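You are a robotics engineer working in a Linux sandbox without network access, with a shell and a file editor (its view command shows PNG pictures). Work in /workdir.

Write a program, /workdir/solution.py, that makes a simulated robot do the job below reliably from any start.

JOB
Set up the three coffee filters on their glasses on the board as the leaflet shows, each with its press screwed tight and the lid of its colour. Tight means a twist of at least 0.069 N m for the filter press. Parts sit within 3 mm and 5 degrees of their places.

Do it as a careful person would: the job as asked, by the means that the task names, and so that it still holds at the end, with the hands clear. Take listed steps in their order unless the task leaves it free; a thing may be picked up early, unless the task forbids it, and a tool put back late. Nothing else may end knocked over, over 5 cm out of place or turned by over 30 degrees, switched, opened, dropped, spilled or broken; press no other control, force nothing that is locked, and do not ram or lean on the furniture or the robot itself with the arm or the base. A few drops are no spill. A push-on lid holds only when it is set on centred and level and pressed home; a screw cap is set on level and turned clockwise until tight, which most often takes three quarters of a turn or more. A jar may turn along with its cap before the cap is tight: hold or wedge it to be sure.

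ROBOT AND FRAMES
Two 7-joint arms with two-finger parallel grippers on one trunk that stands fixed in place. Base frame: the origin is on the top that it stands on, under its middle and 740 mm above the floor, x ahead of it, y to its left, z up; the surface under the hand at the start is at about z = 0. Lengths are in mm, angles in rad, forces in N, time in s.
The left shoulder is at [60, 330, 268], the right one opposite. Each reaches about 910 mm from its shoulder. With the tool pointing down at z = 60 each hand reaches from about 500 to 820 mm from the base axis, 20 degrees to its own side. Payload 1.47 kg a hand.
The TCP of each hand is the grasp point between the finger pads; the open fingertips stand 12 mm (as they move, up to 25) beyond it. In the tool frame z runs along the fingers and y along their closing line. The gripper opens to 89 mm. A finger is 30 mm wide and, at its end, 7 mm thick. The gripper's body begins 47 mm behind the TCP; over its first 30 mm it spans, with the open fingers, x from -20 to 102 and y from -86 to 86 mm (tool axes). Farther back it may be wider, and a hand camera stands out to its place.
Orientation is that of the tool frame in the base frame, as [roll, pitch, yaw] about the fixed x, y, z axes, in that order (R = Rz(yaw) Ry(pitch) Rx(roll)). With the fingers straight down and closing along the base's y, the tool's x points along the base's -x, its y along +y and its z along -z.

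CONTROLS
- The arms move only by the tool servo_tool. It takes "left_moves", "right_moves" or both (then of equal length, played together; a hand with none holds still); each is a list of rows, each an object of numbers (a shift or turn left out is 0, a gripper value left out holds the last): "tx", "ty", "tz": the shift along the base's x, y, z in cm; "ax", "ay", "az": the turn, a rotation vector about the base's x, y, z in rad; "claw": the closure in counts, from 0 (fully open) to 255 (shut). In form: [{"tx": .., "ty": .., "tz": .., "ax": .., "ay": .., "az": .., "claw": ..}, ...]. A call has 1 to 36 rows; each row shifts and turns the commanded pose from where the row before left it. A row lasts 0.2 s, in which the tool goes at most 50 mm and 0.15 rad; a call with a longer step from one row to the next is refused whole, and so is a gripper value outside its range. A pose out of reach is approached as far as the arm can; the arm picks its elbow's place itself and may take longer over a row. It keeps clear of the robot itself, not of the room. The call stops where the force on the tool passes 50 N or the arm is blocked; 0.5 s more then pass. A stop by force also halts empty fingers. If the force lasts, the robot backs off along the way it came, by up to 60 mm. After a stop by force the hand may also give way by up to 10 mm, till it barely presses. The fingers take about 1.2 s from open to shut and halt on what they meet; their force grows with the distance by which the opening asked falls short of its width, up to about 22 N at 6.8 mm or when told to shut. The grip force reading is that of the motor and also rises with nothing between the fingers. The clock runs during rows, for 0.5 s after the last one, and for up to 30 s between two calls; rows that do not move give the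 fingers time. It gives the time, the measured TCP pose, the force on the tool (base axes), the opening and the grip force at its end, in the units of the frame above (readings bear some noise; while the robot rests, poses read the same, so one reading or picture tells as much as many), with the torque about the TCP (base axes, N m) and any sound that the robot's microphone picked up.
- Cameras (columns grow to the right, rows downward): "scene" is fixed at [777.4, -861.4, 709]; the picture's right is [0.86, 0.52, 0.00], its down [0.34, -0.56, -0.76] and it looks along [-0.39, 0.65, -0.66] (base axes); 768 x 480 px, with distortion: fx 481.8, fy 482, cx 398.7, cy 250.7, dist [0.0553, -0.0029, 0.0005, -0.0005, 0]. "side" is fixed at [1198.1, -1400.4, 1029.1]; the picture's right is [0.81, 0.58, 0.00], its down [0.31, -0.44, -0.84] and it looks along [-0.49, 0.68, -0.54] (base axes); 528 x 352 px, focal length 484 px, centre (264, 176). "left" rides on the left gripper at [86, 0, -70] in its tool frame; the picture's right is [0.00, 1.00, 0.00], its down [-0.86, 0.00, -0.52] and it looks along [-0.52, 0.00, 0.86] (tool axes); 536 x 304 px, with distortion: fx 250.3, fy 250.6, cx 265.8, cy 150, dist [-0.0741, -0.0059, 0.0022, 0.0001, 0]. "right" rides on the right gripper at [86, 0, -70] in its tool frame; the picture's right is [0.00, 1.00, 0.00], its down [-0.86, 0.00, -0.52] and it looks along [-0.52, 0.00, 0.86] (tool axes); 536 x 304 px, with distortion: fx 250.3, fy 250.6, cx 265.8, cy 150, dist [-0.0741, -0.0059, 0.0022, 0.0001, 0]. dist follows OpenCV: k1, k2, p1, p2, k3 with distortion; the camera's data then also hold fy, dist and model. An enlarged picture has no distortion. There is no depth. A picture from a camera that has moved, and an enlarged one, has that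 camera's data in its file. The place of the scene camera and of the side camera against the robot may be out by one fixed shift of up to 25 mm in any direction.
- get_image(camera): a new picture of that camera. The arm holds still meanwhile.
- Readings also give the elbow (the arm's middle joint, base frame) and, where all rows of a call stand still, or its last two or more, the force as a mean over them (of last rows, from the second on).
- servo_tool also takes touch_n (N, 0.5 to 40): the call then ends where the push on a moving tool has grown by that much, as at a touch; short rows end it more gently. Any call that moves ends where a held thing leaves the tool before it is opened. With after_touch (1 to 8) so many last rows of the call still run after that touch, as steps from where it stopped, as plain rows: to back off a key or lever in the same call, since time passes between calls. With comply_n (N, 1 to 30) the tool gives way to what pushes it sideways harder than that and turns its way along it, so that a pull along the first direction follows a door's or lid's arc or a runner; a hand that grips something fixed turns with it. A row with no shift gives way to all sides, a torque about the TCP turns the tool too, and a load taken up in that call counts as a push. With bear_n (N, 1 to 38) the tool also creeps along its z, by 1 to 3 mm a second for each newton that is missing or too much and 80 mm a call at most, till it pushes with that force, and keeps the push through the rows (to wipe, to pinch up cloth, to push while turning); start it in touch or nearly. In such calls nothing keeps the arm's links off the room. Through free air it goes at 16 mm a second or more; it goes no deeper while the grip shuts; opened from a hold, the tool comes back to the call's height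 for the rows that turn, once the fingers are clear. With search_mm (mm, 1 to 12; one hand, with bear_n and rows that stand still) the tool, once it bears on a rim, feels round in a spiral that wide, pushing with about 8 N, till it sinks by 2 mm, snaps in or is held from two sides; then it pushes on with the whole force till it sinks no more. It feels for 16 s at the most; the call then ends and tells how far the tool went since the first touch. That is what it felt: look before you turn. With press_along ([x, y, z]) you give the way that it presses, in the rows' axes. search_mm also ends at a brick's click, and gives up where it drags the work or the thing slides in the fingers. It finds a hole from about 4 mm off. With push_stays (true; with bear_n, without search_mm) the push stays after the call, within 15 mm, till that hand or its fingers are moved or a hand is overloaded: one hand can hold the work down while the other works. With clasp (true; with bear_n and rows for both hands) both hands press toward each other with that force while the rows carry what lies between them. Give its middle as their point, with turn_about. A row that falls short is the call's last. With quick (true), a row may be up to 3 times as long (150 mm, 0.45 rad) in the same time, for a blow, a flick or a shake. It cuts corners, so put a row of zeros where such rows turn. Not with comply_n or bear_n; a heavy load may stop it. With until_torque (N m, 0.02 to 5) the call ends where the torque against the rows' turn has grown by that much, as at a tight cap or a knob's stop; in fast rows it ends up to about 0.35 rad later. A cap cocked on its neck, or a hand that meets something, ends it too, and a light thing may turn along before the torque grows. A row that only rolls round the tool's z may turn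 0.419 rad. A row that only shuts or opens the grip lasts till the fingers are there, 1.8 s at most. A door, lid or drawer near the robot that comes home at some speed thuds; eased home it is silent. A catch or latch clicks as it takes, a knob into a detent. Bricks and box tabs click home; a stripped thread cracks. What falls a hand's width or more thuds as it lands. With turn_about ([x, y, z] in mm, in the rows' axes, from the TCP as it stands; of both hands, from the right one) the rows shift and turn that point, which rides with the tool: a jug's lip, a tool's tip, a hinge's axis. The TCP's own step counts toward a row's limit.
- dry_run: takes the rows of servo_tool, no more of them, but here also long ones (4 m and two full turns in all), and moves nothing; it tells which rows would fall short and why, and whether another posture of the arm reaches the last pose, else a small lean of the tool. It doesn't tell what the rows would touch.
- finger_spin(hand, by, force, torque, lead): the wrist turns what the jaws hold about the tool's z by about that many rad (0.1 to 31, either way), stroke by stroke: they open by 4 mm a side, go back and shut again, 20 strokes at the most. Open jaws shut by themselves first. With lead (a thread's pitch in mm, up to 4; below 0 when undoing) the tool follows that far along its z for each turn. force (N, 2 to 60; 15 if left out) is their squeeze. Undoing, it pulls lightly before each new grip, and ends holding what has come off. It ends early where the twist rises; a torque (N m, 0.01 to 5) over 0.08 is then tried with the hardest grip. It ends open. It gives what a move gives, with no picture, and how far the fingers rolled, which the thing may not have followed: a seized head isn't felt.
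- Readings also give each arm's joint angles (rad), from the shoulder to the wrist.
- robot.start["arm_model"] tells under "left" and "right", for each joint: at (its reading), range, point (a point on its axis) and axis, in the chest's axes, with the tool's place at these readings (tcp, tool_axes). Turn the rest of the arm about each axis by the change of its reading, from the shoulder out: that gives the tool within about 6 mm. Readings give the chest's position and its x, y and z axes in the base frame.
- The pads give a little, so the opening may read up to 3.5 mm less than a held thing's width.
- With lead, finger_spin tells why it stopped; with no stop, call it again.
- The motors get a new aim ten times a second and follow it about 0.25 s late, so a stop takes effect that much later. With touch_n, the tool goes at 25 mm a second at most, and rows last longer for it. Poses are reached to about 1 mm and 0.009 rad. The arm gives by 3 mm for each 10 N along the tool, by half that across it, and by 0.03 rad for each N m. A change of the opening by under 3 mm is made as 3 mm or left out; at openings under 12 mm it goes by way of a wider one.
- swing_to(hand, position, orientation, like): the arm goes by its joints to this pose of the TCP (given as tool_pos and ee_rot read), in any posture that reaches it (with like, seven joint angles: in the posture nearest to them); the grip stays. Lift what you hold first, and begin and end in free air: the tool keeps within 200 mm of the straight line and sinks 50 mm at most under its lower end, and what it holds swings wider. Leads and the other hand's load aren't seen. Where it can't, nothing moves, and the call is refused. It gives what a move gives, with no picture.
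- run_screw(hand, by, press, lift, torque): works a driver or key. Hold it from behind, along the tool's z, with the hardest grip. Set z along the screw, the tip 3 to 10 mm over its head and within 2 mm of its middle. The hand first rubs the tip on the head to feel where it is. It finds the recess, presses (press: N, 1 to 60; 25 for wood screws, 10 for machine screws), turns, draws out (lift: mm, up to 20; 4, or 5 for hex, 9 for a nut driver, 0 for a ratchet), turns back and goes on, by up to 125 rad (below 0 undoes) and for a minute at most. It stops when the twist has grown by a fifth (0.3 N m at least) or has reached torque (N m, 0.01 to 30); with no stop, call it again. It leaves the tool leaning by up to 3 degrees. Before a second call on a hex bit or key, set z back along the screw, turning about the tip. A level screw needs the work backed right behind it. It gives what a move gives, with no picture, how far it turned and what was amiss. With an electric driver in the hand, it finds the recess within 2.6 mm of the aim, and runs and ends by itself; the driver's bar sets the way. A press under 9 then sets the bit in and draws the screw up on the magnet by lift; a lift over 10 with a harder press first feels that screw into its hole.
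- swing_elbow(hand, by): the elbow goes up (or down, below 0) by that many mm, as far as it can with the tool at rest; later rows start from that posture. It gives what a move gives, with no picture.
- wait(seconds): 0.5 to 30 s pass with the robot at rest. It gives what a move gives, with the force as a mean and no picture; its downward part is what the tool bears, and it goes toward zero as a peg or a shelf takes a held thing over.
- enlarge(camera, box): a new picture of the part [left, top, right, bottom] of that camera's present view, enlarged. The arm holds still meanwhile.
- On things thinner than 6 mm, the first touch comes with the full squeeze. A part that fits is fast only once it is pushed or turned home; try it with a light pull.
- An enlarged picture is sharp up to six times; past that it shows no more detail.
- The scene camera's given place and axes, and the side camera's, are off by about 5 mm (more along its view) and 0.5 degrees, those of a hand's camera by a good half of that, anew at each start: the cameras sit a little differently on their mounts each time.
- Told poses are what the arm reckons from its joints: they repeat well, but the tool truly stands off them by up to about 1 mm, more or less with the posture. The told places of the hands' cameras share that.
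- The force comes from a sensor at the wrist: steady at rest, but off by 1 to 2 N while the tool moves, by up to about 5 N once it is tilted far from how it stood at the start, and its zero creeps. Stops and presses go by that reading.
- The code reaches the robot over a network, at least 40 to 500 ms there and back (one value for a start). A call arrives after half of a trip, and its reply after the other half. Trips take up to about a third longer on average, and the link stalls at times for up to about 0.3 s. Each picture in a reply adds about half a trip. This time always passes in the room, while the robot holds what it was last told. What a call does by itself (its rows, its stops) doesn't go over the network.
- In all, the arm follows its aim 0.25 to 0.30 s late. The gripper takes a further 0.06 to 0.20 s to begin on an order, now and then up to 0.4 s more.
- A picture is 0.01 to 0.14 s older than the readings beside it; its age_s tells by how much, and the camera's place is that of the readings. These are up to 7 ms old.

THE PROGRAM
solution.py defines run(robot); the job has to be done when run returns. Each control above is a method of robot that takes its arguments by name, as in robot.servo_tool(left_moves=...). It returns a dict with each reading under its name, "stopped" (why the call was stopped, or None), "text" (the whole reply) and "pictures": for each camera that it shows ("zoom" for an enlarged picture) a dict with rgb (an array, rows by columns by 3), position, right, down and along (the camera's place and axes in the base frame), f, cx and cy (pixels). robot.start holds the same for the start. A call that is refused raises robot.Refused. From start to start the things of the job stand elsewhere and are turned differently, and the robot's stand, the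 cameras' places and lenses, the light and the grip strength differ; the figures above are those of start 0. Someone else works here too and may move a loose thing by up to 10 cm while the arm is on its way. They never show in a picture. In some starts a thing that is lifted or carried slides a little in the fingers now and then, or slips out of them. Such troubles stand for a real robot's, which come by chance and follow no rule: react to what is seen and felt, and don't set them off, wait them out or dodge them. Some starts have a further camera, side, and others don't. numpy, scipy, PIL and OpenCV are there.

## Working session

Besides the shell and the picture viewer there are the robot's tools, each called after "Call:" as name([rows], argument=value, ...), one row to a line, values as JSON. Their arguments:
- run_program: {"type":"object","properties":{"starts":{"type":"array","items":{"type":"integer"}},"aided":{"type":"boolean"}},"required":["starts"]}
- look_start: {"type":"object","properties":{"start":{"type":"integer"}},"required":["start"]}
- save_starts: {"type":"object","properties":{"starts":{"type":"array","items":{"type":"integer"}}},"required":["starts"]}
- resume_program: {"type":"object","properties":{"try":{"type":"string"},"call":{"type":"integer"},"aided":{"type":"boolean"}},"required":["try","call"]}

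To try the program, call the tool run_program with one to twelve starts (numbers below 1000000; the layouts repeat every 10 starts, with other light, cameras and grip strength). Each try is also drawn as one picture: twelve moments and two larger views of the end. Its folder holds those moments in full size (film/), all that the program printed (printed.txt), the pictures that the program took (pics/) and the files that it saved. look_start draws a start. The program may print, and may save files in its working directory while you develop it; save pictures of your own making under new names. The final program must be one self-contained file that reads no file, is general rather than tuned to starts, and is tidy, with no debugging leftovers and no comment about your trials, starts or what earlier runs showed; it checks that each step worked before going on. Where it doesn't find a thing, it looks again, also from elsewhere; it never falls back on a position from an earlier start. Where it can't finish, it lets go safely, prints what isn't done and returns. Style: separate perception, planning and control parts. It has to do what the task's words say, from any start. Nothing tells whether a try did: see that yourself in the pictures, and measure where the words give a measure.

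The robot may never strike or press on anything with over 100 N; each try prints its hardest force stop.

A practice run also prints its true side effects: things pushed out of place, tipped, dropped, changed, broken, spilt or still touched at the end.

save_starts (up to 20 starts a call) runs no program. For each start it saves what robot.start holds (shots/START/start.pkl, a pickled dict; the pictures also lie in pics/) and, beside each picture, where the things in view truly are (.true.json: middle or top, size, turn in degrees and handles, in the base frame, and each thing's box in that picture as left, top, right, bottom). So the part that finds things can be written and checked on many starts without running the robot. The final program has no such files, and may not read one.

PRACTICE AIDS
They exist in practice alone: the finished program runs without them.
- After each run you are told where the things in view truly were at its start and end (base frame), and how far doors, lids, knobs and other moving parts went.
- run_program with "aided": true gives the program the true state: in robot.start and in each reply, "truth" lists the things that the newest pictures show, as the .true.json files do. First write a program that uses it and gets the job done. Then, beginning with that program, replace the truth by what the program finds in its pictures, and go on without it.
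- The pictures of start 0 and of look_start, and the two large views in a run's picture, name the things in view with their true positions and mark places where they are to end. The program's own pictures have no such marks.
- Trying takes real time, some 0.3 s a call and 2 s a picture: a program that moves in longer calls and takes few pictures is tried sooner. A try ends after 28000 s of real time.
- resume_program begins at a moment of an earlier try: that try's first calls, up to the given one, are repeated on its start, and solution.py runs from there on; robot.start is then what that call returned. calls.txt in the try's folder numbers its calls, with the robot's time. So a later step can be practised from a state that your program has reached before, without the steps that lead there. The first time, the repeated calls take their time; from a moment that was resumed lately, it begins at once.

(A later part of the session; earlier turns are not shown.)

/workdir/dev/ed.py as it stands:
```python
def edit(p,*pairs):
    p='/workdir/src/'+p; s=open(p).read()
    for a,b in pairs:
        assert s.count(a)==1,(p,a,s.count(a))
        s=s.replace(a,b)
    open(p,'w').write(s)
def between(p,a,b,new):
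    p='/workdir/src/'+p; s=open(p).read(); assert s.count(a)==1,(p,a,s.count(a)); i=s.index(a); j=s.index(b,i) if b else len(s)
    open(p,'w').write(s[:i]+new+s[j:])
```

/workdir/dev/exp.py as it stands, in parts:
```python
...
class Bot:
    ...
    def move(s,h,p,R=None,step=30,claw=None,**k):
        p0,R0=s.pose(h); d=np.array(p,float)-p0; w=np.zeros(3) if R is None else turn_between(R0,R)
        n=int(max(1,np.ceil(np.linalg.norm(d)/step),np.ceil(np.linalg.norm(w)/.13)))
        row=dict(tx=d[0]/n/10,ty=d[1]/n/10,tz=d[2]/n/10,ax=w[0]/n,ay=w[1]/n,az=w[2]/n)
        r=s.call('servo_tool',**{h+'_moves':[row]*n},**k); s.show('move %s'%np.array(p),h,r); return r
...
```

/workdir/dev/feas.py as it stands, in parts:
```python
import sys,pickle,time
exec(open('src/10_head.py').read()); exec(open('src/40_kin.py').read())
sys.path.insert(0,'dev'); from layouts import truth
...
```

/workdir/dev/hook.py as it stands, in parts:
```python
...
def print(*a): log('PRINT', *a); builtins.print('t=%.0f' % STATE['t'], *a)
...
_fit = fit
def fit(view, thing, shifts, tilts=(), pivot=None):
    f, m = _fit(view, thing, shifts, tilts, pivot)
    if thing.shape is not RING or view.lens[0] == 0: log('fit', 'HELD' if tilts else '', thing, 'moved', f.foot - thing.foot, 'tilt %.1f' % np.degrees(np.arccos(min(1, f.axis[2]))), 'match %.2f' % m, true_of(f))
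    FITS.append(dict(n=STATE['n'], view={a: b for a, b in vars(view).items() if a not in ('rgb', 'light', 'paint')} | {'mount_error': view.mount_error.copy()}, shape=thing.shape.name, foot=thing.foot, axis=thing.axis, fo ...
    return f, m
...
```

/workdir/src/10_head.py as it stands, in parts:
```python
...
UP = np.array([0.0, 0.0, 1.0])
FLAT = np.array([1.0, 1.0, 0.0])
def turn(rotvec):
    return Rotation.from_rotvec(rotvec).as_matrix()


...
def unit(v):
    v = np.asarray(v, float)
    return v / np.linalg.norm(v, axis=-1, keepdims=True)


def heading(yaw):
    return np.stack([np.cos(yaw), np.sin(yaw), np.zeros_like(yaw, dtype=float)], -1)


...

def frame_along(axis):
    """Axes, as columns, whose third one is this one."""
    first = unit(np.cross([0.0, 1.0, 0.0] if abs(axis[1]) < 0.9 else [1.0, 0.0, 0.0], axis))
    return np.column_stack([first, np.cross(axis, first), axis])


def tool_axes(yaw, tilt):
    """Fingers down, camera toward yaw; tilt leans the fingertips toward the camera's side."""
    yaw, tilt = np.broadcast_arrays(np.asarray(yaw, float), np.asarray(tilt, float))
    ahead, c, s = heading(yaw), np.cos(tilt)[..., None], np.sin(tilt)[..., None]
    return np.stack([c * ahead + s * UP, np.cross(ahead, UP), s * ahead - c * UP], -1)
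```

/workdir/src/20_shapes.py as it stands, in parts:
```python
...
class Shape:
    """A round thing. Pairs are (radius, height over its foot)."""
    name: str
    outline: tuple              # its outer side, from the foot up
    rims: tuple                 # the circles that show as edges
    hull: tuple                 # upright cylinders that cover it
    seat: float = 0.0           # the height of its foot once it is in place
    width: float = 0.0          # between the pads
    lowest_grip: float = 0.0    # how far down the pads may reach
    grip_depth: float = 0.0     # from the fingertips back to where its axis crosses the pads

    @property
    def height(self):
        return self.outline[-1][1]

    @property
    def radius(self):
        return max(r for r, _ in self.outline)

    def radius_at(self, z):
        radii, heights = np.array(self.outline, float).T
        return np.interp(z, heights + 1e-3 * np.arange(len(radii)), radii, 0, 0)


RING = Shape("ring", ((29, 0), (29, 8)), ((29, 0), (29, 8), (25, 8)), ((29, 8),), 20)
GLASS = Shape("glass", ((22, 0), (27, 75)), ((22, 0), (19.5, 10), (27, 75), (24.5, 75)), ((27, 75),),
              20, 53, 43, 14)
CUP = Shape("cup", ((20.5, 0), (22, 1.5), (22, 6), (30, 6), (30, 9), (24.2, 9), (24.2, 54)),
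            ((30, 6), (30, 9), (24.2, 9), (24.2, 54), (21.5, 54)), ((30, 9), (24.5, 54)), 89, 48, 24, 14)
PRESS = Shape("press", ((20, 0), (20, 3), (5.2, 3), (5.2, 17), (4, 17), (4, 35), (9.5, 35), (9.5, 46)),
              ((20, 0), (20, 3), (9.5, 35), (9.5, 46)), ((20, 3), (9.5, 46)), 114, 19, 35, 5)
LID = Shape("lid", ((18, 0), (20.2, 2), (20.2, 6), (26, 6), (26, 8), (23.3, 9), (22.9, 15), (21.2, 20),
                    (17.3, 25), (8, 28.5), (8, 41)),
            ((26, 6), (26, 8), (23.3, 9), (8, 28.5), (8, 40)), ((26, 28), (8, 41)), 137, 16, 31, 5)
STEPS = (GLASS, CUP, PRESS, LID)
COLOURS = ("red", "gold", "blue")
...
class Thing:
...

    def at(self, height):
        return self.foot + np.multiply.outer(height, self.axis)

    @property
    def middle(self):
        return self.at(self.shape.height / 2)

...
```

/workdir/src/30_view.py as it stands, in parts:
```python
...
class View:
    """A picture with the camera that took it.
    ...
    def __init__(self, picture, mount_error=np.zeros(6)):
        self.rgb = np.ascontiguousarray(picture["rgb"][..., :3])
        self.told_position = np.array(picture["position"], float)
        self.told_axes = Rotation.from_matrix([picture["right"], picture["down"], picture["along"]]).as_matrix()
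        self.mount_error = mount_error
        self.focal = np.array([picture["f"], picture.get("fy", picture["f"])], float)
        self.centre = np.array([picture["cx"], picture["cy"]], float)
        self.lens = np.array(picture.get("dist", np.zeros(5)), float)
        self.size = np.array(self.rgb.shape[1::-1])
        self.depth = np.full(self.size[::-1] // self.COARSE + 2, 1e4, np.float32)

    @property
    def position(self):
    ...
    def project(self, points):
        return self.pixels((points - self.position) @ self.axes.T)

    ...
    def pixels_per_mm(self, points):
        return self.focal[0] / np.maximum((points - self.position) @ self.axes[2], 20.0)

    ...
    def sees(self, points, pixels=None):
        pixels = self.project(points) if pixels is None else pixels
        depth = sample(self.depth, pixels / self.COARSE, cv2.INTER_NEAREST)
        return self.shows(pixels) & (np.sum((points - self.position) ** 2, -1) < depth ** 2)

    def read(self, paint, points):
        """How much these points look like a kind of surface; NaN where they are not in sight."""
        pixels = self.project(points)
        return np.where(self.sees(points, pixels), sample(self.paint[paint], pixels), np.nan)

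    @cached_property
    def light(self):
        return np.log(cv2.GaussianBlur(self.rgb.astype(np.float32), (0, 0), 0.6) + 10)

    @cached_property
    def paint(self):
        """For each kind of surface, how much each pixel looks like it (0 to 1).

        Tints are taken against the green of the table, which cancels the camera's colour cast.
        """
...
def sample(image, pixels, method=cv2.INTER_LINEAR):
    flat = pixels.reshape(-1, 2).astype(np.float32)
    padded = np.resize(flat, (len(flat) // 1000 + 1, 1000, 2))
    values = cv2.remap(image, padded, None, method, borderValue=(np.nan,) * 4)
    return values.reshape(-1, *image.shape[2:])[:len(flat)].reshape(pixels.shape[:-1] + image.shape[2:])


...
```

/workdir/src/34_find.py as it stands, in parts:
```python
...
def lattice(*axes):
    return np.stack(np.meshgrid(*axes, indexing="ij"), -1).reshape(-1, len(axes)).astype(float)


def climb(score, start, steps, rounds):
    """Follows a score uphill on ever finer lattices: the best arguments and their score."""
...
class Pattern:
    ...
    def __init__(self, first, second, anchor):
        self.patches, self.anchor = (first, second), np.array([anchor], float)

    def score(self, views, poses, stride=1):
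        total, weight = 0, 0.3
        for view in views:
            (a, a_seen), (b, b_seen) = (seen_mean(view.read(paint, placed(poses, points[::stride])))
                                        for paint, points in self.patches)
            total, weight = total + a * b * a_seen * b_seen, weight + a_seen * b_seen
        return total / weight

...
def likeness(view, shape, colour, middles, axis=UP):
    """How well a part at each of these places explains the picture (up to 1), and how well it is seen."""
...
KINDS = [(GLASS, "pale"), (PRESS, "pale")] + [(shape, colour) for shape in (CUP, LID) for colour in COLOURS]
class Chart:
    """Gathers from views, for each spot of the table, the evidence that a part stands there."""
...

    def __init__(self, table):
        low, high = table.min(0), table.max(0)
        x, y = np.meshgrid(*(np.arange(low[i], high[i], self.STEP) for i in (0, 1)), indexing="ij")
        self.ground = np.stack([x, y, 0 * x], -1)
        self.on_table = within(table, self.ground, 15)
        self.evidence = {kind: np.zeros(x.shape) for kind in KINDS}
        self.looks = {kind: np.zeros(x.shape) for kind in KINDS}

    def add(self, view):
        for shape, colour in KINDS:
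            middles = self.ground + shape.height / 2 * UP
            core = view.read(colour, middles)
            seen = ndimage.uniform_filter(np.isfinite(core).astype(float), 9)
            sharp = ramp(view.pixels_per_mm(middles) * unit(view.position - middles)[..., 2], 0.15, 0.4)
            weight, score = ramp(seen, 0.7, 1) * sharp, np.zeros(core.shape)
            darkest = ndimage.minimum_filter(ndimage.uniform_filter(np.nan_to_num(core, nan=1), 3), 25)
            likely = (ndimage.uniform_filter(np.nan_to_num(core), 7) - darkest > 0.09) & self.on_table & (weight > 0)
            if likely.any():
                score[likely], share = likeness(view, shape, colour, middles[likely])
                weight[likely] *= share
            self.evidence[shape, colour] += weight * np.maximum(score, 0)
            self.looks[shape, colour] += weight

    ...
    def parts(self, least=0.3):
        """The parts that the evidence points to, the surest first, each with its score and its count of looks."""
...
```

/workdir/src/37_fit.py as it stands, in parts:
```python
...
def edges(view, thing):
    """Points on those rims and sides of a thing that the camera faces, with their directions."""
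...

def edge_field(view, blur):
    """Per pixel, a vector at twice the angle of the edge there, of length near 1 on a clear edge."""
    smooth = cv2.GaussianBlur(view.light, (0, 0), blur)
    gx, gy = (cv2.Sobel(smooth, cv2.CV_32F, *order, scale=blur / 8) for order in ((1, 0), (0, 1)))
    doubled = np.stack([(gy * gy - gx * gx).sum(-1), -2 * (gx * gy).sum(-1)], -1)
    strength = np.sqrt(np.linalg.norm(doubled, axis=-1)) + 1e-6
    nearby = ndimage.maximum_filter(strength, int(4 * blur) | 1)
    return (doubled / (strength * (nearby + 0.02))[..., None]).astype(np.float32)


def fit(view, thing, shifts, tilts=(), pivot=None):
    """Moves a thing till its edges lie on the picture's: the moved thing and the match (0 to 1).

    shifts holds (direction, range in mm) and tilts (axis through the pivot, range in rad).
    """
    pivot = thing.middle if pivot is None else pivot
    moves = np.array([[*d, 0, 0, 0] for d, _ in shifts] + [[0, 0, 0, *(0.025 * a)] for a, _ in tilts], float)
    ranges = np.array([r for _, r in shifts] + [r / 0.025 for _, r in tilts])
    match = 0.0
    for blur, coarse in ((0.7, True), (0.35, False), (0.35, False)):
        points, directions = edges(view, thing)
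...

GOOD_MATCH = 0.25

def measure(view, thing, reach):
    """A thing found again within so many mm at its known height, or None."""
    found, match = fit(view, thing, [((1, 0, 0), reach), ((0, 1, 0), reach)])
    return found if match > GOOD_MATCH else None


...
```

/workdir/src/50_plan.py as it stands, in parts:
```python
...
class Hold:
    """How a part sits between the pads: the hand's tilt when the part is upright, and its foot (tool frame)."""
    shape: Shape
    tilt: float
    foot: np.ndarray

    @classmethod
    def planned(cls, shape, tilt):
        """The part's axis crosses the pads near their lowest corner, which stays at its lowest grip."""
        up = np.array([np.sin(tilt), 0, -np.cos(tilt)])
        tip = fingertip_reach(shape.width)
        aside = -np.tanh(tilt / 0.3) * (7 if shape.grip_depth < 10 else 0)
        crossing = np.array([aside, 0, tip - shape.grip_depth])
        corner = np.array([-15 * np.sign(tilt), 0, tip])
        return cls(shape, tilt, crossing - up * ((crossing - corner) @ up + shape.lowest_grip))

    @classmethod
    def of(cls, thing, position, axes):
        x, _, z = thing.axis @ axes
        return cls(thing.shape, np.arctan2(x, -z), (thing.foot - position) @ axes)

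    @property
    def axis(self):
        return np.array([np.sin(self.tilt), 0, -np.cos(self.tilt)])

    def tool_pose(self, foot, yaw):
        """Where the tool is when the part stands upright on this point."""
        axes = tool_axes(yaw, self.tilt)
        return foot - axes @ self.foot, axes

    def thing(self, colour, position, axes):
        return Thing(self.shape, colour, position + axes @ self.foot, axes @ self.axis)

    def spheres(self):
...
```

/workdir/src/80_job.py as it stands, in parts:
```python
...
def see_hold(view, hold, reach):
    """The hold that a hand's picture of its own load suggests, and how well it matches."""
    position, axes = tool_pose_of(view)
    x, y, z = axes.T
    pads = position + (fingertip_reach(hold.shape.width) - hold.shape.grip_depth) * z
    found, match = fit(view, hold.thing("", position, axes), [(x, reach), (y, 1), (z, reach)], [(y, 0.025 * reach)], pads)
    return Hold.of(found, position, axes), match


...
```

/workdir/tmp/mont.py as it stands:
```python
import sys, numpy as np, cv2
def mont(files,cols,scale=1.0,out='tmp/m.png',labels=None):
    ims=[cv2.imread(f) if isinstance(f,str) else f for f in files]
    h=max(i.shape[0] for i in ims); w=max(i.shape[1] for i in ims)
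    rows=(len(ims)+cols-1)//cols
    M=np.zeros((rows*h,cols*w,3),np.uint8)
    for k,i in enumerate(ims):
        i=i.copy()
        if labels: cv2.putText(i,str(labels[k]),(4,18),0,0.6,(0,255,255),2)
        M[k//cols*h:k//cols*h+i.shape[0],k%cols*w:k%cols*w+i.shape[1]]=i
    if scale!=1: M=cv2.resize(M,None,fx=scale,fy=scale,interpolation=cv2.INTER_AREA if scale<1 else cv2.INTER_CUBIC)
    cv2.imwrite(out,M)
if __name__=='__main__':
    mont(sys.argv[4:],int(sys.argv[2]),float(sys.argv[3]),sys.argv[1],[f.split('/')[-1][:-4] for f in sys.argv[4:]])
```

```bash
cd /workdir && cat dev/dry.py dev/moved.py dev/showfit.py; cat runs/026_start8/printed.txt | head -30; cat runs/026_start9/printed.txt | head -30
```

```text
exec(open('dev/lib.py').read())
def dry(n):
    st=start(n); arms={h:Arm(st['arm_model'][h],np.array([0,0,268.])) for h in HANDS}
    table=table_outline([View(p) for m in(n,n+10) for p in start(m)['pictures'].values()])
    w=true_world(layout_truth(n),table,np.zeros((1,3))); P=Planner(w,arms)
    q={h:np.array(st[h+'_joint angles']) for h in HANDS}
    rests={h:P.rest(h,q[h]) for h in HANDS}; q=dict(rests); busy='left'
    print('layout',n,len(w.loose),{h:arms[h].pose(rests[h])[0].round() for h in HANDS})
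    for shape in STEPS:
        while True:
            todo=[s for s in w.stations if not s.holds(shape)]
            if not todo: break
            parts=sorted([p for p in w.loose if p.shape is shape],key=lambda p:-min(np.linalg.norm(p.foot-a.shoulder) for a in arms.values()))
            moves=[(p,s) for s in todo for p in parts if p.colour in('pale',s.colour)]
            t=time.time(); r=P.transfer(moves,q,rests,busy)
            if not r: print('   FAIL',shape.name,[p.foot for p in parts]); [s.stack.append(Thing(shape,'',s.seat(shape))) for s in todo]; w.loose=[p for p in w.loose if p not in parts]; break
            pick,s=r; t1=time.time()-t; side=pick.side; oq=rests[other(side)]; r0=1
            if side!=busy: r0=P.space(busy,q[side]).route(q[busy],oq); q[busy]=oq; busy=side
            r1=P.space(side,oq,open_gap(shape)).route(q[side],pick.posture)
            pos,ax=pick.hold.tool_pose(pick.part.foot,pick.yaw); sp=P.space(side,oq,shape.width,without=[pick.part])
            q1,_=sp.slide(pick.posture[None],pos-arms[side].pose(pick.posture)[0]); q1,_=sp.slide(q1,UNSEAT*UP+pick.lift); q1=q1[0]
            w.loose.remove(pick.part)
            pl=P.place(side,q1,oq,pick.hold,s.seat(shape),s.stack)
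            r2=P.space(side,oq,shape.width,pick.hold).route(q1,pl.posture)
            pos,ax=pick.hold.tool_pose(s.seat(shape),pl.yaw)
            q[side]=sp.slide(pl.posture[None],pos+UP*60-arms[side].pose(pl.posture)[0])[0][0]
            s.stack.append(replace(pick.part,foot=s.seat(shape)))
            print('  %-10s %s %-5s tilt %3.0f merit %5.1f %5.1f lift %s routes %s  t %.1f %.1f'%(pick.part,pick.part.foot[:2],side,np.degrees(pick.hold.tilt),pick.merit,pl.merit,'up' if pick.lift[2]>69 else 'ax',[r if r in(None,1) else len(r) for r in(r0,r1,r2)],t1,time.time()-t),end='')
            if shape is PRESS:
                tr=P.turning(side,q[side],oq,s); print('  stroke',tr and (round(tr[2],1),tr[0]),end='')
            print(flush=True)
for n in map(int,sys.argv[1:]): dry(n)
exec(open('dev/lib.py').read())
shape=SH[sys.argv[1]]; N=int(sys.argv[2]); Planner.LEAST=float(sys.argv[3]) if len(sys.argv)>3 else Planner.LEAST
rng=np.random.default_rng(0); res=[]
for n in range(10):
    st=start(n); arms={h:Arm(st['arm_model'][h],np.array([0,0,268.])) for h in HANDS}
    table=table_outline([View(p) for p in st['pictures'].values()])
    for it in range(N):
        w=true_world(layout_truth(n),table,np.zeros((1,3))); P=Planner(w,arms)
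        for sh in STEPS[:STEPS.index(shape)]:
            w.loose=[p for p in w.loose if p.shape is not sh]
            for s in w.stations: s.stack.append(Thing(sh,'',s.seat(sh)))
        q={h:np.array(st[h+'_joint angles']) for h in HANDS}; rests={h:P.rest(h,q[h]) for h in HANDS}
        c=[p for p in w.loose if p.shape is shape]; g=c[it%len(c)]; f0=g.foot.copy()
        while True:
            g.foot=f0+rng.uniform(35,100)*heading(rng.uniform(0,7))
            if distance_to(w.bodies([g])[:-1]+[upright_cylinder(a.shoulder,64,335) for a in arms.values()],g.foot+10*UP)>shape.radius+15: break
        w.loose=[p for p in w.loose if p.shape is not shape or p is g]
        t=time.time(); r=P.transfer([(g,s) for s in w.stations if g.colour in('pale',s.colour)][:1],rests,rests,'right')
        res.append(r[0].merit if r else -99)
        if not r or r[0].merit<5: print(n,g,f0[:2],'->',g.foot[:2].round(),r and (r[0].side,round(np.degrees(r[0].hold.tilt)),round(r[0].merit)),'reach %.0f'%min(np.linalg.norm((g.foot-a.shoulder)[:2]) for a in arms.values()),'t %.1f'%(time.time()-t),flush=True)
res=np.array(res); print(shape.name,'fail %.3f'%(res==-99).mean(),'tight %.3f'%(res<5).mean(),len(res))
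exec(open('dev/lib.py').read())
d=sys.argv[1]; L,F=pickle.load(open(d+'/log.pkl','rb')); SH['ring']=RING
pics={}
for f in glob.glob(d+'/pics/*.json'):
    if f.endswith('true.json'): continue
    p=json.load(open(f)); pics[f[:-5]+'.png']=p
def view_of(x):
    v=x['view']
    f=min(pics,key=lambda f:np.abs(np.array(pics[f]['position'])-v['told_position']).sum()+abs(pics[f]['f']-v['focal'][0])+abs(pics[f]['cx']-v['centre'][0])+abs(pics[f]['cy']-v['centre'][1])+0.001*abs(int(os.path.basename(f)[:3])-x['n']))
    w=loadview(f); vars(w).update(v); return w
if __name__=='__main__':
  ims=[]
  for n in map(int,sys.argv[2:]):
    for x in F:
        if x['n']!=n: continue
        v=view_of(x); im=v.rgb[...,::-1].copy(); th=Thing(SH[x['shape']],'',*x['found']); P,_=edges(v,th)
        for p,s in zip(v.project(P),v.sees(P)): cv2.circle(im,tuple(np.round(p*8).astype(int)),8,(255,0,255) if s else (90,90,90),-1,cv2.LINE_AA,3)
        cv2.putText(im,'%d %s %.2f'%(n,x['shape'],x['match']),(5,15),0,.5,(0,255,255),1); ims.append(cv2.resize(im,(536,306)))
  c=min(3,len(ims)); ims+=[ims[0]*0]*(-len(ims)%c)
  cv2.imwrite('tmp/fit.png',np.vstack([np.hstack(ims[i:i+c]) for i in range(0,len(ims),c)]))
t=251 Setback: the left arm was stopped: stopped (left hand): the held thing left the tool; the commanded pose is now the measured one
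t=289 Setback: the fingers met something on the way to the blue cup
t=337 Setback: the blue cup is not between the fingers as it should be
t=382 Setback: the blue cup is not between the fingers as it should be
t=421 Setback: the blue cup is not where it was
t=421 Stopped: the blue cup is not where it was
t=238 Setback: the right arm was stopped: stopped (right hand): the held thing left the tool; the commanded pose is now the measured one
t=280 Setback: the right hand did not arrive: stopped in row 4 (right hand): the held thing left the tool; the commanded pose is now the measured one
t=315 Setback: the gold cup is not where it was
t=349 Setback: the gold cup is not where it was
t=386 Setback: the gold cup is not where it was
t=386 Stopped: the gold cup is not where it was
```

```bash
cd /workdir && cp -r src src_v1 && cat > tmp/p1.py <<'EOF'
exec(open('dev/lib.py').read())
def load(s):
    data,table,lf,ly,rings=pickle.load(open(f'runs/032_start{s}/data.pkl','rb'))
    out=[]
    for tag,v,tr in data:
        w=View.__new__(View); vars(w).update(v); out.append((tag,w,tr))
    return out,table,rings
if __name__=='__main__':
  for s in (20,6,9):
    D,table,rings=load(s); ch=Chart(table)
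    for tag,v,tr in D:
        if tag=='wide': ch.add(v)
    T={}
    for tag,v,tr in D:
        for t in tr: T[t['name'],tuple(np.round(np.array(t['centre'])/8))]=t
    print('==',s)
    P=ch.parts(0.15)
    for t in T.values():
        if t['name'] in('leaflet','serving board'): continue
        c=np.array(t['centre']); near=[(str(p),np.round(np.linalg.norm((p.foot-c)[:2])),round(float(sc),2),round(float(l),1)) for p,sc,l in P if np.linalg.norm((p.foot-c)[:2])<45]
        print(t['name'],c,t['tilt'],t['yaw'],near)
    print('others',[(str(p),p.foot[:2].tolist(),round(float(sc),2),round(float(l),1)) for p,sc,l in P if all(np.linalg.norm((p.foot-t['centre'])[:2])>45 for t in T.values() if t['name'] not in('leaflet','serving board'))])
EOF
python3 tmp/p1.py | sed 's/np.float64//g'
```

```text
== 20
small glass [287. -70.  24.] 86 -79.0 [('glass', (14.0), 0.58, 3.0), ('press', (24.0), 0.48, 2.9)]
red filter cup [ 690. -355.   27.] 0 -57.0 [('red cup', (2.0), 0.86, 4.1)]
red filter lid [  98. -123.   21.] 0 -18.0 [('red lid', (2.0), 0.83, 5.8)]
small glass [227. 141.  24.] 86 -21.0 [('glass', (10.0), 0.56, 1.7), ('press', (33.0), 0.45, 3.0)]
gold filter cup [ 950. -377.   27.] 180 -110.0 [('gold cup', (7.0), 0.84, 1.6)]
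gold filter lid [ 167. -198.   17.] 123 -71.0 [('gold lid', (11.0), 0.61, 4.1)]
small glass [283. 133.  38.] 0 -32.0 [('glass', (1.0), 0.71, 2.9)]
blue filter cup [ 579. -390.   27.] 96 26.0 [('blue cup', (4.0), 0.79, 5.0)]
blue filter lid [126. 110.  21.] 0 -50.0 [('blue lid', (2.0), 0.86, 4.3)]
filter press [ 441. -436.   23.] 0 -27.0 [('press', (2.0), 0.86, 6.1), ('press', (32.0), 0.28, 5.1)]
filter press [ 480. -425.   14.] 103 -154.0 [('press', (41.0), 0.86, 6.1), ('press', (9.0), 0.28, 5.1), ('press', (34.0), 0.19, 5.1)]
filter press [ 725. -468.   23.] 180 -114.0 [('glass', (4.0), 0.48, 3.3)]
others [('glass', [868.0, -50.0], 0.37, 0.5), ('glass', [120.0, 278.0], 0.36, 1.2), ('glass', [692.0, -222.0], 0.36, 1.4), ('glass', [940.0, -114.0], 0.36, 0.8), ('press', [-16.0, -314.0], 0.35, 0.5), ('glass', [372.0, -10.0], 0.34, 1.6), ('glass', [788.0, 50.0], 0.34, 1.0), ('glass', [628.0, 206.0], 0.34, 0.8), ('glass', [636.0, -190.0], 0.32, 1.2), ('glass', [492.0, -94.0], 0.32, 2.1), ('glass', [140.0, -330.0], 0.3, 1.1), ('glass', [604.0, -158.0], 0.29, 0.6), ('glass', [436.0, -54.0], 0.29, 0.8), ('glass', [208.0, -222.0], 0.28, 3.8), ('glass', [52.0, -34.0], 0.27, 0.8), ('glass', [1004.0, -458.0], 0.26, 1.4), ('glass', [64.0, 250.0], 0.25, 1.9), ('glass', [-48.0, -42.0], 0.24, 0.4), ('glass', [1056.0, -250.0], 0.23, 0.9), ('press', [836.0, 2.0], 0.23, 1.0), ('glass', [944.0, -522.0], 0.22, 2.6), ('glass', [532.0, -114.0], 0.22, 0.4), ('press', [316.0, 170.0], 0.21, 3.0), ('press', [216.0, -146.0], 0.2, 2.1), ('glass', [188.0, 498.0], 0.2, 0.6), ('glass', [1044.0, -418.0], 0.19, 1.0), ('glass', [-140.0, 178.0], 0.19, 1.5), ('glass', [-180.0, 134.0], 0.19, 1.2), ('glass', [432.0, -390.0], 0.19, 5.0), ('glass', [140.0, 346.0], 0.17, 0.6), ('glass', [8.0, -386.0], 0.17, 0.2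), ('gold cup', [272.0, -190.0], 0.16, 0.1), ('glass', [736.0, 102.0], 0.16, 1.0), ('glass', [-260.0, 54.0], 0.16, 1.1), ('glass', [492.0, -886.0], 0.16, 1.0), ('glass', [-24.0, 286.0], 0.15, 0.8)]
== 6
small glass [468. 354.  38.] 0 -136.0 [('glass', (4.0), 0.71, 3.5)]
red filter cup [168.  68.  27.] 97 69.0 [('red cup', (2.0), 0.77, 3.8)]
red filter lid [426. 521.  17.] 123 5.0 [('red lid', (5.0), 0.68, 3.9)]
small glass [607. 403.  24.] 86 -167.0 [('glass', (23.0), 0.56, 3.0), ('press', (27.0), 0.41, 3.4)]
gold filter cup [ 177. -121.   27.] 0 -144.0 [('gold cup', (4.0), 0.82, 2.1)]
gold filter lid [455. 414.  17.] 123 -145.0 [('gold lid', (5.0), 0.74, 3.9)]
small glass [726. 521.  24.] 86 144.0 [('press', (18.0), 0.52, 3.0), ('press', (39.0), 0.48, 3.4)]
blue filter cup [228.  62.  27.] 0 -150.0 [('blue cup', (4.0), 0.8, 3.8)]
blue filter lid [580. 593.  21.] 0 -138.0 [('blue lid', (1.0), 0.84, 3.7)]
filter press [136. 160.  23.] 0 -151.0 [('press', (2.0), 0.9, 4.7)]
filter press [ 22. 160.  23.] 0 -143.0 [('press', (3.0), 0.89, 4.7)]
filter press [ 79. -49.  23.] 0 -125.0 [('press', (1.0), 0.88, 3.5)]
others [('glass', [332.0, -382.0], 0.42, 1.0), ('press', [-20.0, 322.0], 0.41, 0.9), ('press', [396.0, -322.0], 0.39, 1.0), ('press', [-152.0, -222.0], 0.39, 1.0), ('glass', [440.0, 198.0], 0.39, 1.6), ('glass', [148.0, -514.0], 0.38, 0.5), ('glass', [440.0, -266.0], 0.38, 1.4), ('glass', [336.0, 94.0], 0.38, 0.6), ('glass', [-100.0, -270.0], 0.36, 1.0), ('press', [504.0, 266.0], 0.35, 0.6), ('glass', [884.0, 174.0], 0.34, 1.0), ('glass', [240.0, 2.0], 0.33, 0.7), ('glass', [472.0, -226.0], 0.31, 2.0), ('glass', [104.0, 394.0], 0.31, 0.7), ('glass', [32.0, -258.0], 0.29, 0.7), ('glass', [128.0, -286.0], 0.29, 1.0), ('glass', [156.0, -454.0], 0.28, 0.6), ('glass', [-172.0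, -190.0], 0.27, 0.7), ('glass', [940.0, 514.0], 0.25, 0.6), ('glass', [-424.0, 66.0], 0.25, 0.5), ('press', [-20.0, -338.0], 0.25, 0.4), ('glass', [48.0, 50.0], 0.24, 2.3), ('glass', [876.0, 590.0], 0.23, 1.7), ('glass', [80.0, -250.0], 0.23, 1.5), ('glass', [-220.0, -134.0], 0.23, 1.4), ('glass', [764.0, 722.0], 0.23, 1.5), ('gold cup', [232.0, 226.0], 0.23, 0.9), ('press', [372.0, 138.0], 0.22, 1.3), ('glass', [-16.0, -294.0], 0.22, 1.1), ('glass', [136.0, 330.0], 0.22, 0.4), ('glass', [12.0, 390.0], 0.21, 0.4), ('glass', [1012.0, 334.0], 0.2, 0.4), ('press', [596.0, -90.0], 0.2, 2.0), ('glass', [-300.0, -78.0], 0.2, 1.4), ('glass', [80.0, 250.0], 0.2, 1.6), ('press', [-56.0, -314.0], 0.2, 1.6), ('glass', [-40.0, 50.0], 0.19, 0.5), ('glass', [524.0, -190.0], 0.18, 2.0), ('press', [236.0, -142.0], 0.18, 0.7), ('glass', [528.0, 902.0], 0.18, 0.9), ('glass', [128.0, 278.0], 0.18, 2.0), ('glass', [52.0, 414.0], 0.17, 1.7), ('press', [564.0, -126.0], 0.17, 2.0), ('press', [96.0, -458.0], 0.17, 0.3), ('press', [700.0, 778.0], 0.17, 1.7), ('glass', [940.0, 302.0], 0.16, 0.4), ('glass', [156.0, 206.0], 0.16, 3.3)]
== 9
others [('glass', [582.0, 194.0], 0.88, 2.9), ('glass', [478.0, 134.0], 0.87, 3.0), ('glass', [478.0, -18.0], 0.71, 3.0), ('press', [170.0, -502.0], 0.88, 2.9), ('blue cup', [542.0, -610.0], 0.81, 3.0), ('blue lid', [334.0, 218.0], 0.8, 4.0), ('gold cup', [402.0, -614.0], 0.77, 3.0), ('red cup', [290.0, -650.0], 0.72, 3.0), ('gold lid', [242.0, -70.0], 0.66, 4.1), ('red lid', [110.0, 214.0], 0.66, 3.8), ('press', [302.0, -538.0], 0.41, 2.8), ('press', [594.0, 462.0], 0.4, 0.6), ('press', [-22.0, -318.0], 0.39, 0.6), ('press', [454.0, 462.0], 0.36, 1.0), ('glass', [362.0, 450.0], 0.34, 2.0), ('press', [406.0, 462.0], 0.33, 2.0), ('glass', [102.0, 266.0], 0.33, 0.9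), ('press', [514.0, 150.0], 0.31, 3.0), ('gold cup', [338.0, -194.0], 0.3, 0.2), ('glass', [534.0, -10.0], 0.29, 1.1), ('press', [-38.0, 326.0], 0.29, 0.5), ('glass', [530.0, -98.0], 0.28, 3.3), ('press', [530.0, 122.0], 0.28, 3.0), ('press', [534.0, -178.0], 0.27, 1.1), ('press', [650.0, 230.0], 0.26, 1.7), ('glass', [542.0, -238.0], 0.26, 0.8), ('glass', [162.0, -834.0], 0.26, 1.0), ('glass', [546.0, -378.0], 0.25, 0.5), ('glass', [218.0, 454.0], 0.25, 2.2), ('glass', [126.0, -290.0], 0.24, 0.8), ('glass', [738.0, 350.0], 0.23, 0.7), ('press', [310.0, -602.0], 0.23, 2.9), ('glass', [10.0, -402.0], 0.23, 1.0), ('press', [266.0, -150.0], 0.22, 2.0), ('glass', [534.0, -330.0], 0.22, 3.2), ('glass', [282.0, 462.0], 0.21, 2.0), ('glass', [34.0, -54.0], 0.21, 0.6), ('press', [630.0, 198.0], 0.2, 2.8), ('glass', [626.0, -834.0], 0.2, 1.1), ('press', [250.0, -110.0], 0.2, 2.9), ('press', [130.0, 458.0], 0.2, 0.4), ('glass', [-82.0, -290.0], 0.18, 3.8), ('glass', [546.0, -834.0], 0.18, 1.4), ('glass', [130.0, -362.0], 0.18, 0.6), ('press', [-94.0, -706.0], 0.17, 0.8), ('glass', [318.0, -30.0], 0.17, 3.6), ('glass', [-94.0, -558.0], 0.17, 1.0), ('press', [330.0, -650.0], 0.17, 2.8), ('press', [282.0, -42.0], 0.16, 0.3), ('glass', [86.0, -258.0], 0.16, 0.4), ('glass', [-90.0, 86.0], 0.16, 2.5), ('press', [366.0, -586.0], 0.15, 2.7)]
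```

```bash
cd /workdir && cat > tmp/e.py <<'EOF'
import sys; sys.path.insert(0,'dev')
from ed import *
between('10_head.py','def frame_along','def tool_axes','''def frame_along(axis):
    """Axes, as columns, whose third one is this one: the least turn that tips the vertical there."""
    return turn(np.arccos(np.clip(axis[2], -1, 1)) * heading(np.arctan2(axis[1], axis[0]) + np.pi / 2))


def leaning(lean, yaw):
    """The direction that leans so far from the vertical, toward yaw."""
    return np.sin(lean) * heading(yaw) + np.cos(lean) * UP


''')
edit('20_shapes.py',
('''    grip_depth: float = 0.0     # from the fingertips back to where its axis crosses the pads
''','''    grip_depth: float = 0.0     # from the fingertips back to where its axis crosses the pads
    waist: tuple = ()           # where the pads take it when it has fallen
    leans: tuple = ()           # the leans of its axis at which it comes to rest after a fall
'''),
('''        return np.interp(z, heights + 1e-3 * np.arange(len(radii)), radii, 0, 0)
''','''        return np.interp(z, heights + 1e-3 * np.arange(len(radii)), radii, 0, 0)

    def middle_height(self, axis):
        """How far its middle is above its lowest point."""
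        return max(r * np.hypot(*axis[:2]) + (self.height / 2 - z) * axis[2] for r, z in self.outline)

    def resting_axes(self, count):
        """The ways it can rest on a level top, with so many headings for lying."""
        yaws = np.arange(count) * 2 * np.pi / count
        return [UP] + [leaning(lean, yaw) for lean in self.leans for yaw in (yaws if lean < np.pi else [0.0])]
'''),
('20, 53, 43, 14)','20, 53, 43, 14, (25, 45), (1.5, np.pi))'),
(', ((30, 9), (24.5, 54)), 89, 48, 24, 14)',', ((30, 9), (24.5, 54)),\n            89, 48, 24, 14, (24, 34), (1.69, np.pi))'),
(', ((20, 3), (9.5, 46)), 114, 19, 35, 5)',', ((20, 3), (9.5, 46)),\n              114, 19, 35, 5, (9.5, 40), (1.8, np.pi))'),
(', ((26, 28), (8, 41)), 137, 16, 31, 5)',', ((26, 28), (8, 41)),\n            137, 16, 31, 5, (26, 7), (2.14,))'),
('''    def at(self, height):
        return self.foot + np.multiply.outer(height, self.axis)
''','''    @classmethod
    def about(cls, shape, colour, middle, axis):
        return cls(shape, colour, middle - shape.height / 2 * axis, axis)

    def at(self, height):
        return self.foot + np.multiply.outer(height, self.axis)

    @property
    def lean(self):
        return np.arccos(np.clip(self.axis[2], -1, 1))

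    @property
    def bearing(self):
        """The way it leans."""
        return np.arctan2(self.axis[1], self.axis[0])

    @property
    def standing(self):
        return self.lean < 0.1
'''))
edit('34_find.py',
('''    def __init__(self, table):
        low,''','''    def __init__(self, table, fallen=()):
        """fallen holds the kinds that may also be lying."""
        self.fallen = fallen
        low,'''),
('''                score[likely], share = likeness(view, shape, colour, middles[likely])
                weight[likely] *= share
''','''                axes = shape.resting_axes(12) if (shape, colour) in self.fallen else [UP]
                scores, shares = np.stack([likeness(view, shape, colour, self.ground[likely] + shape.middle_height(axis) * UP, axis)
                                           for axis in axes], 1)
                score[likely] = np.max(scores * (shares >= 0.8 * shares[0]), 0)
                weight[likely] *= shares[0]
'''))
EOF
python3 tmp/e.py; sed -i 's/ch=Chart(table)/ch=Chart(table,KINDS); t0=time.time()/; s/print(.==.,s)/print("==",s,time.time()-t0)/; s/P=ch.parts(0.15)/P=ch.parts(0.42)/' tmp/p1.py; python3 tmp/p1.py | sed 's/np.float64//g'
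```

```text
== 20 33.682430028915405
small glass [287. -70.  24.] 86 -79.0 [('glass', (1.0), 0.83, 2.9)]
red filter cup [ 690. -355.   27.] 0 -57.0 [('red cup', (2.0), 0.86, 4.1)]
red filter lid [  98. -123.   21.] 0 -18.0 [('red lid', (2.0), 0.85, 5.8)]
small glass [227. 141.  24.] 86 -21.0 [('glass', (6.0), 0.71, 2.1)]
gold filter cup [ 950. -377.   27.] 180 -110.0 [('gold cup', (4.0), 0.85, 1.8)]
gold filter lid [ 167. -198.   17.] 123 -71.0 [('gold lid', (1.0), 0.84, 4.2)]
small glass [283. 133.  38.] 0 -32.0 [('glass', (1.0), 0.71, 2.9)]
blue filter cup [ 579. -390.   27.] 96 26.0 [('blue cup', (4.0), 0.89, 5.0)]
blue filter lid [126. 110.  21.] 0 -50.0 [('blue lid', (2.0), 0.87, 4.3)]
filter press [ 441. -436.   23.] 0 -27.0 [('press', (2.0), 0.86, 6.1), ('press', (40.0), 0.71, 5.1)]
filter press [ 480. -425.   14.] 103 -154.0 [('press', (41.0), 0.86, 6.1), ('press', (1.0), 0.71, 5.1)]
filter press [ 725. -468.   23.] 180 -114.0 [('press', (2.0), 0.87, 4.2)]
others [('glass', [676.0, -206.0], 0.51, 0.6), ('press', [868.0, -34.0], 0.46, 0.9), ('press', [-28.0, -298.0], 0.46, 1.8)]
== 6 31.970514059066772
small glass [468. 354.  38.] 0 -136.0 [('glass', (4.0), 0.71, 3.5)]
red filter cup [168.  68.  27.] 97 69.0 [('red cup', (4.0), 0.86, 3.8)]
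red filter lid [426. 521.  17.] 123 5.0 [('red lid', (2.0), 0.86, 3.9)]
small glass [607. 403.  24.] 86 -167.0 [('glass', (3.0), 0.84, 3.0)]
gold filter cup [ 177. -121.   27.] 0 -144.0 [('gold cup', (4.0), 0.83, 2.1)]
gold filter lid [455. 414.  17.] 123 -145.0 [('gold lid', (9.0), 0.88, 3.9)]
small glass [726. 521.  24.] 86 144.0 [('glass', (2.0), 0.84, 3.0)]
blue filter cup [228.  62.  27.] 0 -150.0 [('blue cup', (4.0), 0.83, 3.8)]
blue filter lid [580. 593.  21.] 0 -138.0 [('blue lid', (1.0), 0.84, 3.7)]
filter press [136. 160.  23.] 0 -151.0 [('press', (2.0), 0.9, 4.7)]
filter press [ 22. 160.  23.] 0 -143.0 [('press', (3.0), 0.91, 4.7)]
filter press [ 79. -49.  23.] 0 -125.0 [('press', (1.0), 0.88, 3.5)]
others [('glass', [368.0, -346.0], 0.52, 1.0), ('press', [-20.0, 322.0], 0.5, 0.9), ('press', [496.0, 262.0], 0.49, 1.8), ('press', [120.0, -442.0], 0.48, 0.6), ('press', [-152.0, -218.0], 0.48, 1.0), ('glass', [412.0, 182.0], 0.47, 3.5), ('press', [968.0, 514.0], 0.47, 0.6), ('glass', [916.0, 570.0], 0.46, 1.2), ('press', [-112.0, -266.0], 0.46, 1.0), ('glass', [432.0, -270.0], 0.46, 1.2), ('press', [-72.0, -306.0], 0.45, 1.6), ('press', [-28.0, -330.0], 0.45, 1.2), ('glass', [-292.0, -78.0], 0.45, 1.6), ('glass', [204.0, 10.0], 0.44, 3.7), ('glass', [160.0, -506.0], 0.44, 0.5), ('press', [328.0, -386.0], 0.43, 1.0), ('press', [-208.0, -158.0], 0.43, 1.1)]
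== 9 32.133021116256714
others [('glass', [582.0, 194.0], 0.88, 2.9), ('glass', [478.0, 134.0], 0.88, 3.0), ('glass', [478.0, -18.0], 0.71, 3.0), ('blue cup', [542.0, -606.0], 0.91, 3.0), ('press', [170.0, -502.0], 0.88, 2.9), ('red cup', [290.0, -646.0], 0.88, 3.0), ('blue lid', [334.0, 218.0], 0.87, 4.0), ('gold lid', [242.0, -70.0], 0.86, 4.1), ('gold cup', [402.0, -614.0], 0.81, 3.0), ('red lid', [114.0, 202.0], 0.8, 3.8), ('press', [298.0, -542.0], 0.67, 2.9), ('press', [322.0, -606.0], 0.57, 2.8), ('press', [-22.0, -334.0], 0.55, 0.6), ('press', [534.0, -190.0], 0.52, 1.5), ('press', [418.0, 446.0], 0.51, 2.0), ('press', [370.0, 450.0], 0.51, 2.0), ('glass', [618.0, 454.0], 0.49, 1.1), ('glass', [306.0, 462.0], 0.48, 2.0), ('press', [526.0, 10.0], 0.45, 2.2), ('press', [646.0, 218.0], 0.43, 2.3), ('press', [-42.0, 310.0], 0.42, 1.0), ('glass', [182.0, 458.0], 0.42, 2.3)]
```

```bash
cd /workdir && cat > tmp/e.py <<'EOF'
import sys; sys.path.insert(0,'dev')
from ed import *
between('37_fit.py','def edge_field','GOOD_MATCH =','''def edge_score(view, thing, moves, pivot, blur):
    """A function that rates amounts of small moves of a thing by how well its edges then lie on the picture's."""
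    points, directions = edges(view, thing)
    seen = view.sees(points)
    if seen.sum() < min(0.3 * len(seen), 30):
        return None
    points, directions = points[seen], directions[seen]
    pixels = view.project(points)
    along = unit(view.project(points + 0.1 * directions) - pixels)
    expected = np.column_stack([along[:, 0] ** 2 - along[:, 1] ** 2, 2 * along[:, 0] * along[:, 1]])
    motion = np.array([view.project(points + move[:3] + np.cross(move[3:], points - pivot)) - pixels for move in moves])
    found = view.edge_field(round(max(0.8, blur * view.pixels_per_mm(thing.middle)), 1))
    return lambda amounts: np.mean(np.sum(
        np.nan_to_num(sample(found, pixels + np.tensordot(amounts, motion, 1))) * expected, -1), -1)


def fit(views, thing, shifts, tilts=(), pivot=None):
    """Moves a thing till its edges lie on the pictures': the moved thing and the match (0 to 1).

    shifts holds (direction, range in mm) and tilts (axis through the pivot, range in rad).
    """
    pivot = thing.middle if pivot is None else pivot
    moves = np.array([[*d, 0, 0, 0] for d, _ in shifts] + [[0, 0, 0, *(0.025 * a)] for a, _ in tilts], float)
    ranges = np.array([r for _, r in shifts] + [r / 0.025 for _, r in tilts])
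    match = 0.0
    for blur, coarse in ((0.7, True), (0.35, False), (0.35, False)):
        scores = [score for view in views if (score := edge_score(view, thing, moves, pivot, blur))]
        if not scores:
            return thing, 0.0

        def mean_score(amounts):
            return np.mean([score(amounts) for score in scores], 0)

        start = np.zeros(len(moves))
        if coarse:
            trials = lattice(*(np.arange(-int(r), int(r) + 1) for r in ranges))
            start = trials[np.argmax(mean_score(trials))]
        amounts, match = climb(mean_score, start, 0.5, 1 if coarse else 4)
        shift, rotation = amounts @ moves[:, :3], turn(amounts @ moves[:, 3:])
        thing = replace(thing, foot=pivot + shift + rotation @ (thing.foot - pivot), axis=rotation @ thing.axis)
    return thing, match


''')
edit('37_fit.py',('fit(view, thing, [((1, 0, 0), reach), ((0, 1, 0), reach)])','fit([view], thing, [((1, 0, 0), reach), ((0, 1, 0), reach)])'))
edit('30_view.py',('''        self.depth = np.full(self.size[::-1] // self.COARSE + 2, 1e4, np.float32)
''','''        self.depth = np.full(self.size[::-1] // self.COARSE + 2, 1e4, np.float32)
        self.edge_fields = {}
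'''),('''    @cached_property
    def paint(self):''','''    def edge_field(self, blur):
        """Per pixel, a vector at twice the angle of the edge there, of length near 1 on a clear edge."""
        if blur not in self.edge_fields:
            smooth = cv2.GaussianBlur(self.light, (0, 0), blur)
            gx, gy = (cv2.Sobel(smooth, cv2.CV_32F, *order, scale=blur / 8) for order in ((1, 0), (0, 1)))
            doubled = np.stack([(gy * gy - gx * gx).sum(-1), -2 * (gx * gy).sum(-1)], -1)
            strength = np.sqrt(np.linalg.norm(doubled, axis=-1)) + 1e-6
            nearby = ndimage.maximum_filter(strength, int(4 * blur) | 1)
            self.edge_fields[blur] = (doubled / (strength * (nearby + 0.02))[..., None]).astype(np.float32)
        return self.edge_fields[blur]

    @cached_property
    def paint(self):'''))
edit('80_job.py',('fit(view, hold.thing','fit([view], hold.thing'))
EOF
python3 tmp/e.py
python3 - <<'EOF'
p='/workdir/dev/hook.py'; s=open(p).read()
s=s.replace("def fit(view, thing, shifts, tilts=(), pivot=None):\n    f, m = _fit(view, thing, shifts, tilts, pivot)\n","def fit(views, thing, shifts, tilts=(), pivot=None):\n    f, m = _fit(views, thing, shifts, tilts, pivot); view = views[0]\n    if len(views) > 1 or STATE.get('quiet'): return f, m\n").replace("('rgb', 'light', 'paint')","('rgb', 'light', 'paint', 'edge_fields')")
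open(p,'w').write(s)
EOF
sed -i 's/vars(w).update(v); out/vars(w).update(v); w.edge_fields={}; out/' tmp/p1.py
cat > tmp/p2.py <<'EOF'
__name__='x'; exec(open('tmp/p1.py').read())
def mean_likeness(views,shape,colour,middles,axis):
    s,w=np.stack([likeness(v,shape,colour,middles,axis) for v in views],1)
    return (s*w).sum(0)/(w.sum(0)+0.25)
def identify(views,colour,near,verbose=False):
    guesses=[]
    for shape in [s for s,c in KINDS if c==colour]:
        for axis in shape.resting_axes(24):
            for level in (0,20):
                start=near*FLAT+(level+shape.middle_height(axis))*UP
                M=start+lattice(*[np.arange(-20,21,4)]*2,(0,))
                s=mean_likeness(views,shape,colour,M,axis)
                guesses.append((s.max(),Thing.about(shape,colour,M[s.argmax()],axis)))
    guesses.sort(key=lambda g:-g[0]); out=[]
    for s,g in guesses[:20]:
        f,m=fit(views,g,[((1,0,0),4),((0,1,0),4)],[(UP,0.15)] if abs(g.axis[2])<0.99 else [])
        out.append((m,s,mean_likeness(views,f.shape,colour,f.middle[None],f.axis)[0],f))
    return out
def desc(f): return '%s lean %.0f brg %.0f z %.0f'%(f.shape.name,np.degrees(f.lean),np.degrees(f.bearing),f.middle[2])
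if 1:
  rng=np.random.default_rng(0)
  for s in (20,6):
    D,table,rings=load(s); G={}
    for tag,v,tr in D:
        if tag!='wide': G.setdefault(id(tag),(tag,[]))[1].append(v)
    for t,views in G.values():
        w=t['name'].split(); col=w[0] if w[0] in COLOURS else 'pale'; c=np.array(t['centre'],float); t0=time.time()
        out=identify(views[:2],col,c+rng.uniform(-8,8,3)); out.sort(key=lambda o:-o[0]-o[2]*0.5); b=out[0][3]
        rival=next((o for o in out if o[3].shape is not b.shape or o[3].axis@b.axis<0.95 or abs(o[3].middle[2]-b.middle[2])>8),None)
        print('%-16s %3d'%(t['name'],t['tilt']),'| m %.2f l %.2f/%.2f'%out[0][:3],desc(b),b.middle-c,'| rival',rival and 'm %.2f l %.2f/%.2f '%rival[:3]+desc(rival[3]),'t %.1f'%(time.time()-t0))
EOF
python3 tmp/p2.py
```

```text
small glass       86 | m 0.35 l 0.84/0.82 glass lean 86 brg -171 z 25 [-0.24  0.86  0.6 ] | rival m 0.10 l 0.80/0.78 glass lean 86 brg 13 z 25 t 1.7
red filter lid     0 | m 0.67 l 0.74/0.75 lid lean 0 brg 0 z 20 [ 0.83  1.39 -0.5 ] | rival m 0.33 l 0.75/0.74 lid lean 123 brg -141 z 18 t 1.1
small glass       86 | m 0.28 l 0.84/0.81 glass lean 86 brg 72 z 25 [0.16 1.06 0.6 ] | rival m 0.19 l 0.68/0.60 glass lean 180 brg 0 z 38 t 1.4
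gold filter cup  180 | m 0.76 l 0.64/0.62 cup lean 180 brg 0 z 27 [-0.54  1.55  0.  ] | rival m 0.41 l 0.61/0.54 cup lean 0 brg 0 z 27 t 1.2
gold filter lid  123 | m 0.40 l 0.77/0.77 lid lean 123 brg 30 z 18 [1.43 1.36 0.79] | rival m 0.30 l 0.66/0.60 lid lean 123 brg -129 z 18 t 1.3
blue filter cup   96 | m 0.60 l 0.74/0.89 cup lean 97 brg -70 z 28 [-0.46  1.91  0.65] | rival m 0.23 l 0.79/0.78 cup lean 0 brg 0 z 27 t 1.4
filter press     103 | m 0.44 l 0.42/0.46 press lean 103 brg 76 z 15 [-0.19  1.43  0.93] | rival m 0.16 l 0.44/0.42 press lean 103 brg -10 z 15 t 1.1
filter press     180 | m 0.53 l 0.86/0.88 press lean 180 brg 0 z 23 [-0.95  0.6   0.  ] | rival m 0.25 l 0.77/0.78 press lean 0 brg 0 z 43 t 0.9
red filter cup    97 | m 0.47 l 0.76/0.82 cup lean 97 brg 16 z 28 [-0.12  1.36  0.65] | rival m 0.29 l 0.70/0.67 lid lean 123 brg 123 z 38 t 1.2
red filter lid   123 | m 0.52 l 0.80/0.83 lid lean 123 brg -75 z 18 [1.42 0.74 0.79] | rival m 0.38 l 0.78/0.71 lid lean 123 brg -44 z 18 t 1.3
small glass       86 | m 0.26 l 0.86/0.82 glass lean 86 brg 102 z 25 [-2.94 -0.27  0.6 ] | rival m 0.23 l 0.81/0.83 glass lean 86 brg -81 z 25 t 2.2
gold filter cup    0 | m 0.75 l 0.54/0.55 cup lean 0 brg 0 z 27 [0.79 1.53 0.  ] | rival m 0.35 l 0.51/0.46 cup lean 0 brg 0 z 47 t 1.1
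gold filter lid  123 | m 0.42 l 0.72/0.73 lid lean 123 brg -27 z 18 [1.06 1.54 0.79] | rival m 0.25 l 0.58/0.58 lid lean 123 brg -174 z 18 t 0.8
small glass       86 | m 0.31 l 0.76/0.77 glass lean 86 brg 47 z 25 [0.1  1.31 0.6 ] | rival m 0.14 l 0.81/0.75 glass lean 86 brg -139 z 25 t 1.3
blue filter cup    0 | m 0.67 l 0.54/0.52 cup lean 0 brg 0 z 27 [0.38 1.72 0.  ] | rival m 0.40 l 0.51/0.42 lid lean 123 brg -28 z 38 t 1.2
blue filter lid    0 | m 0.72 l 0.73/0.78 lid lean 0 brg 0 z 20 [ 0.18  1.76 -0.5 ] | rival m 0.37 l 0.67/0.56 lid lean 123 brg -7 z 18 t 1.0
filter press       0 | m 0.51 l 0.69/0.70 press lean 0 brg 0 z 23 [0.47 0.57 0.  ] | rival m 0.18 l 0.58/0.55 press lean 103 brg -120 z 15 t 1.1
```

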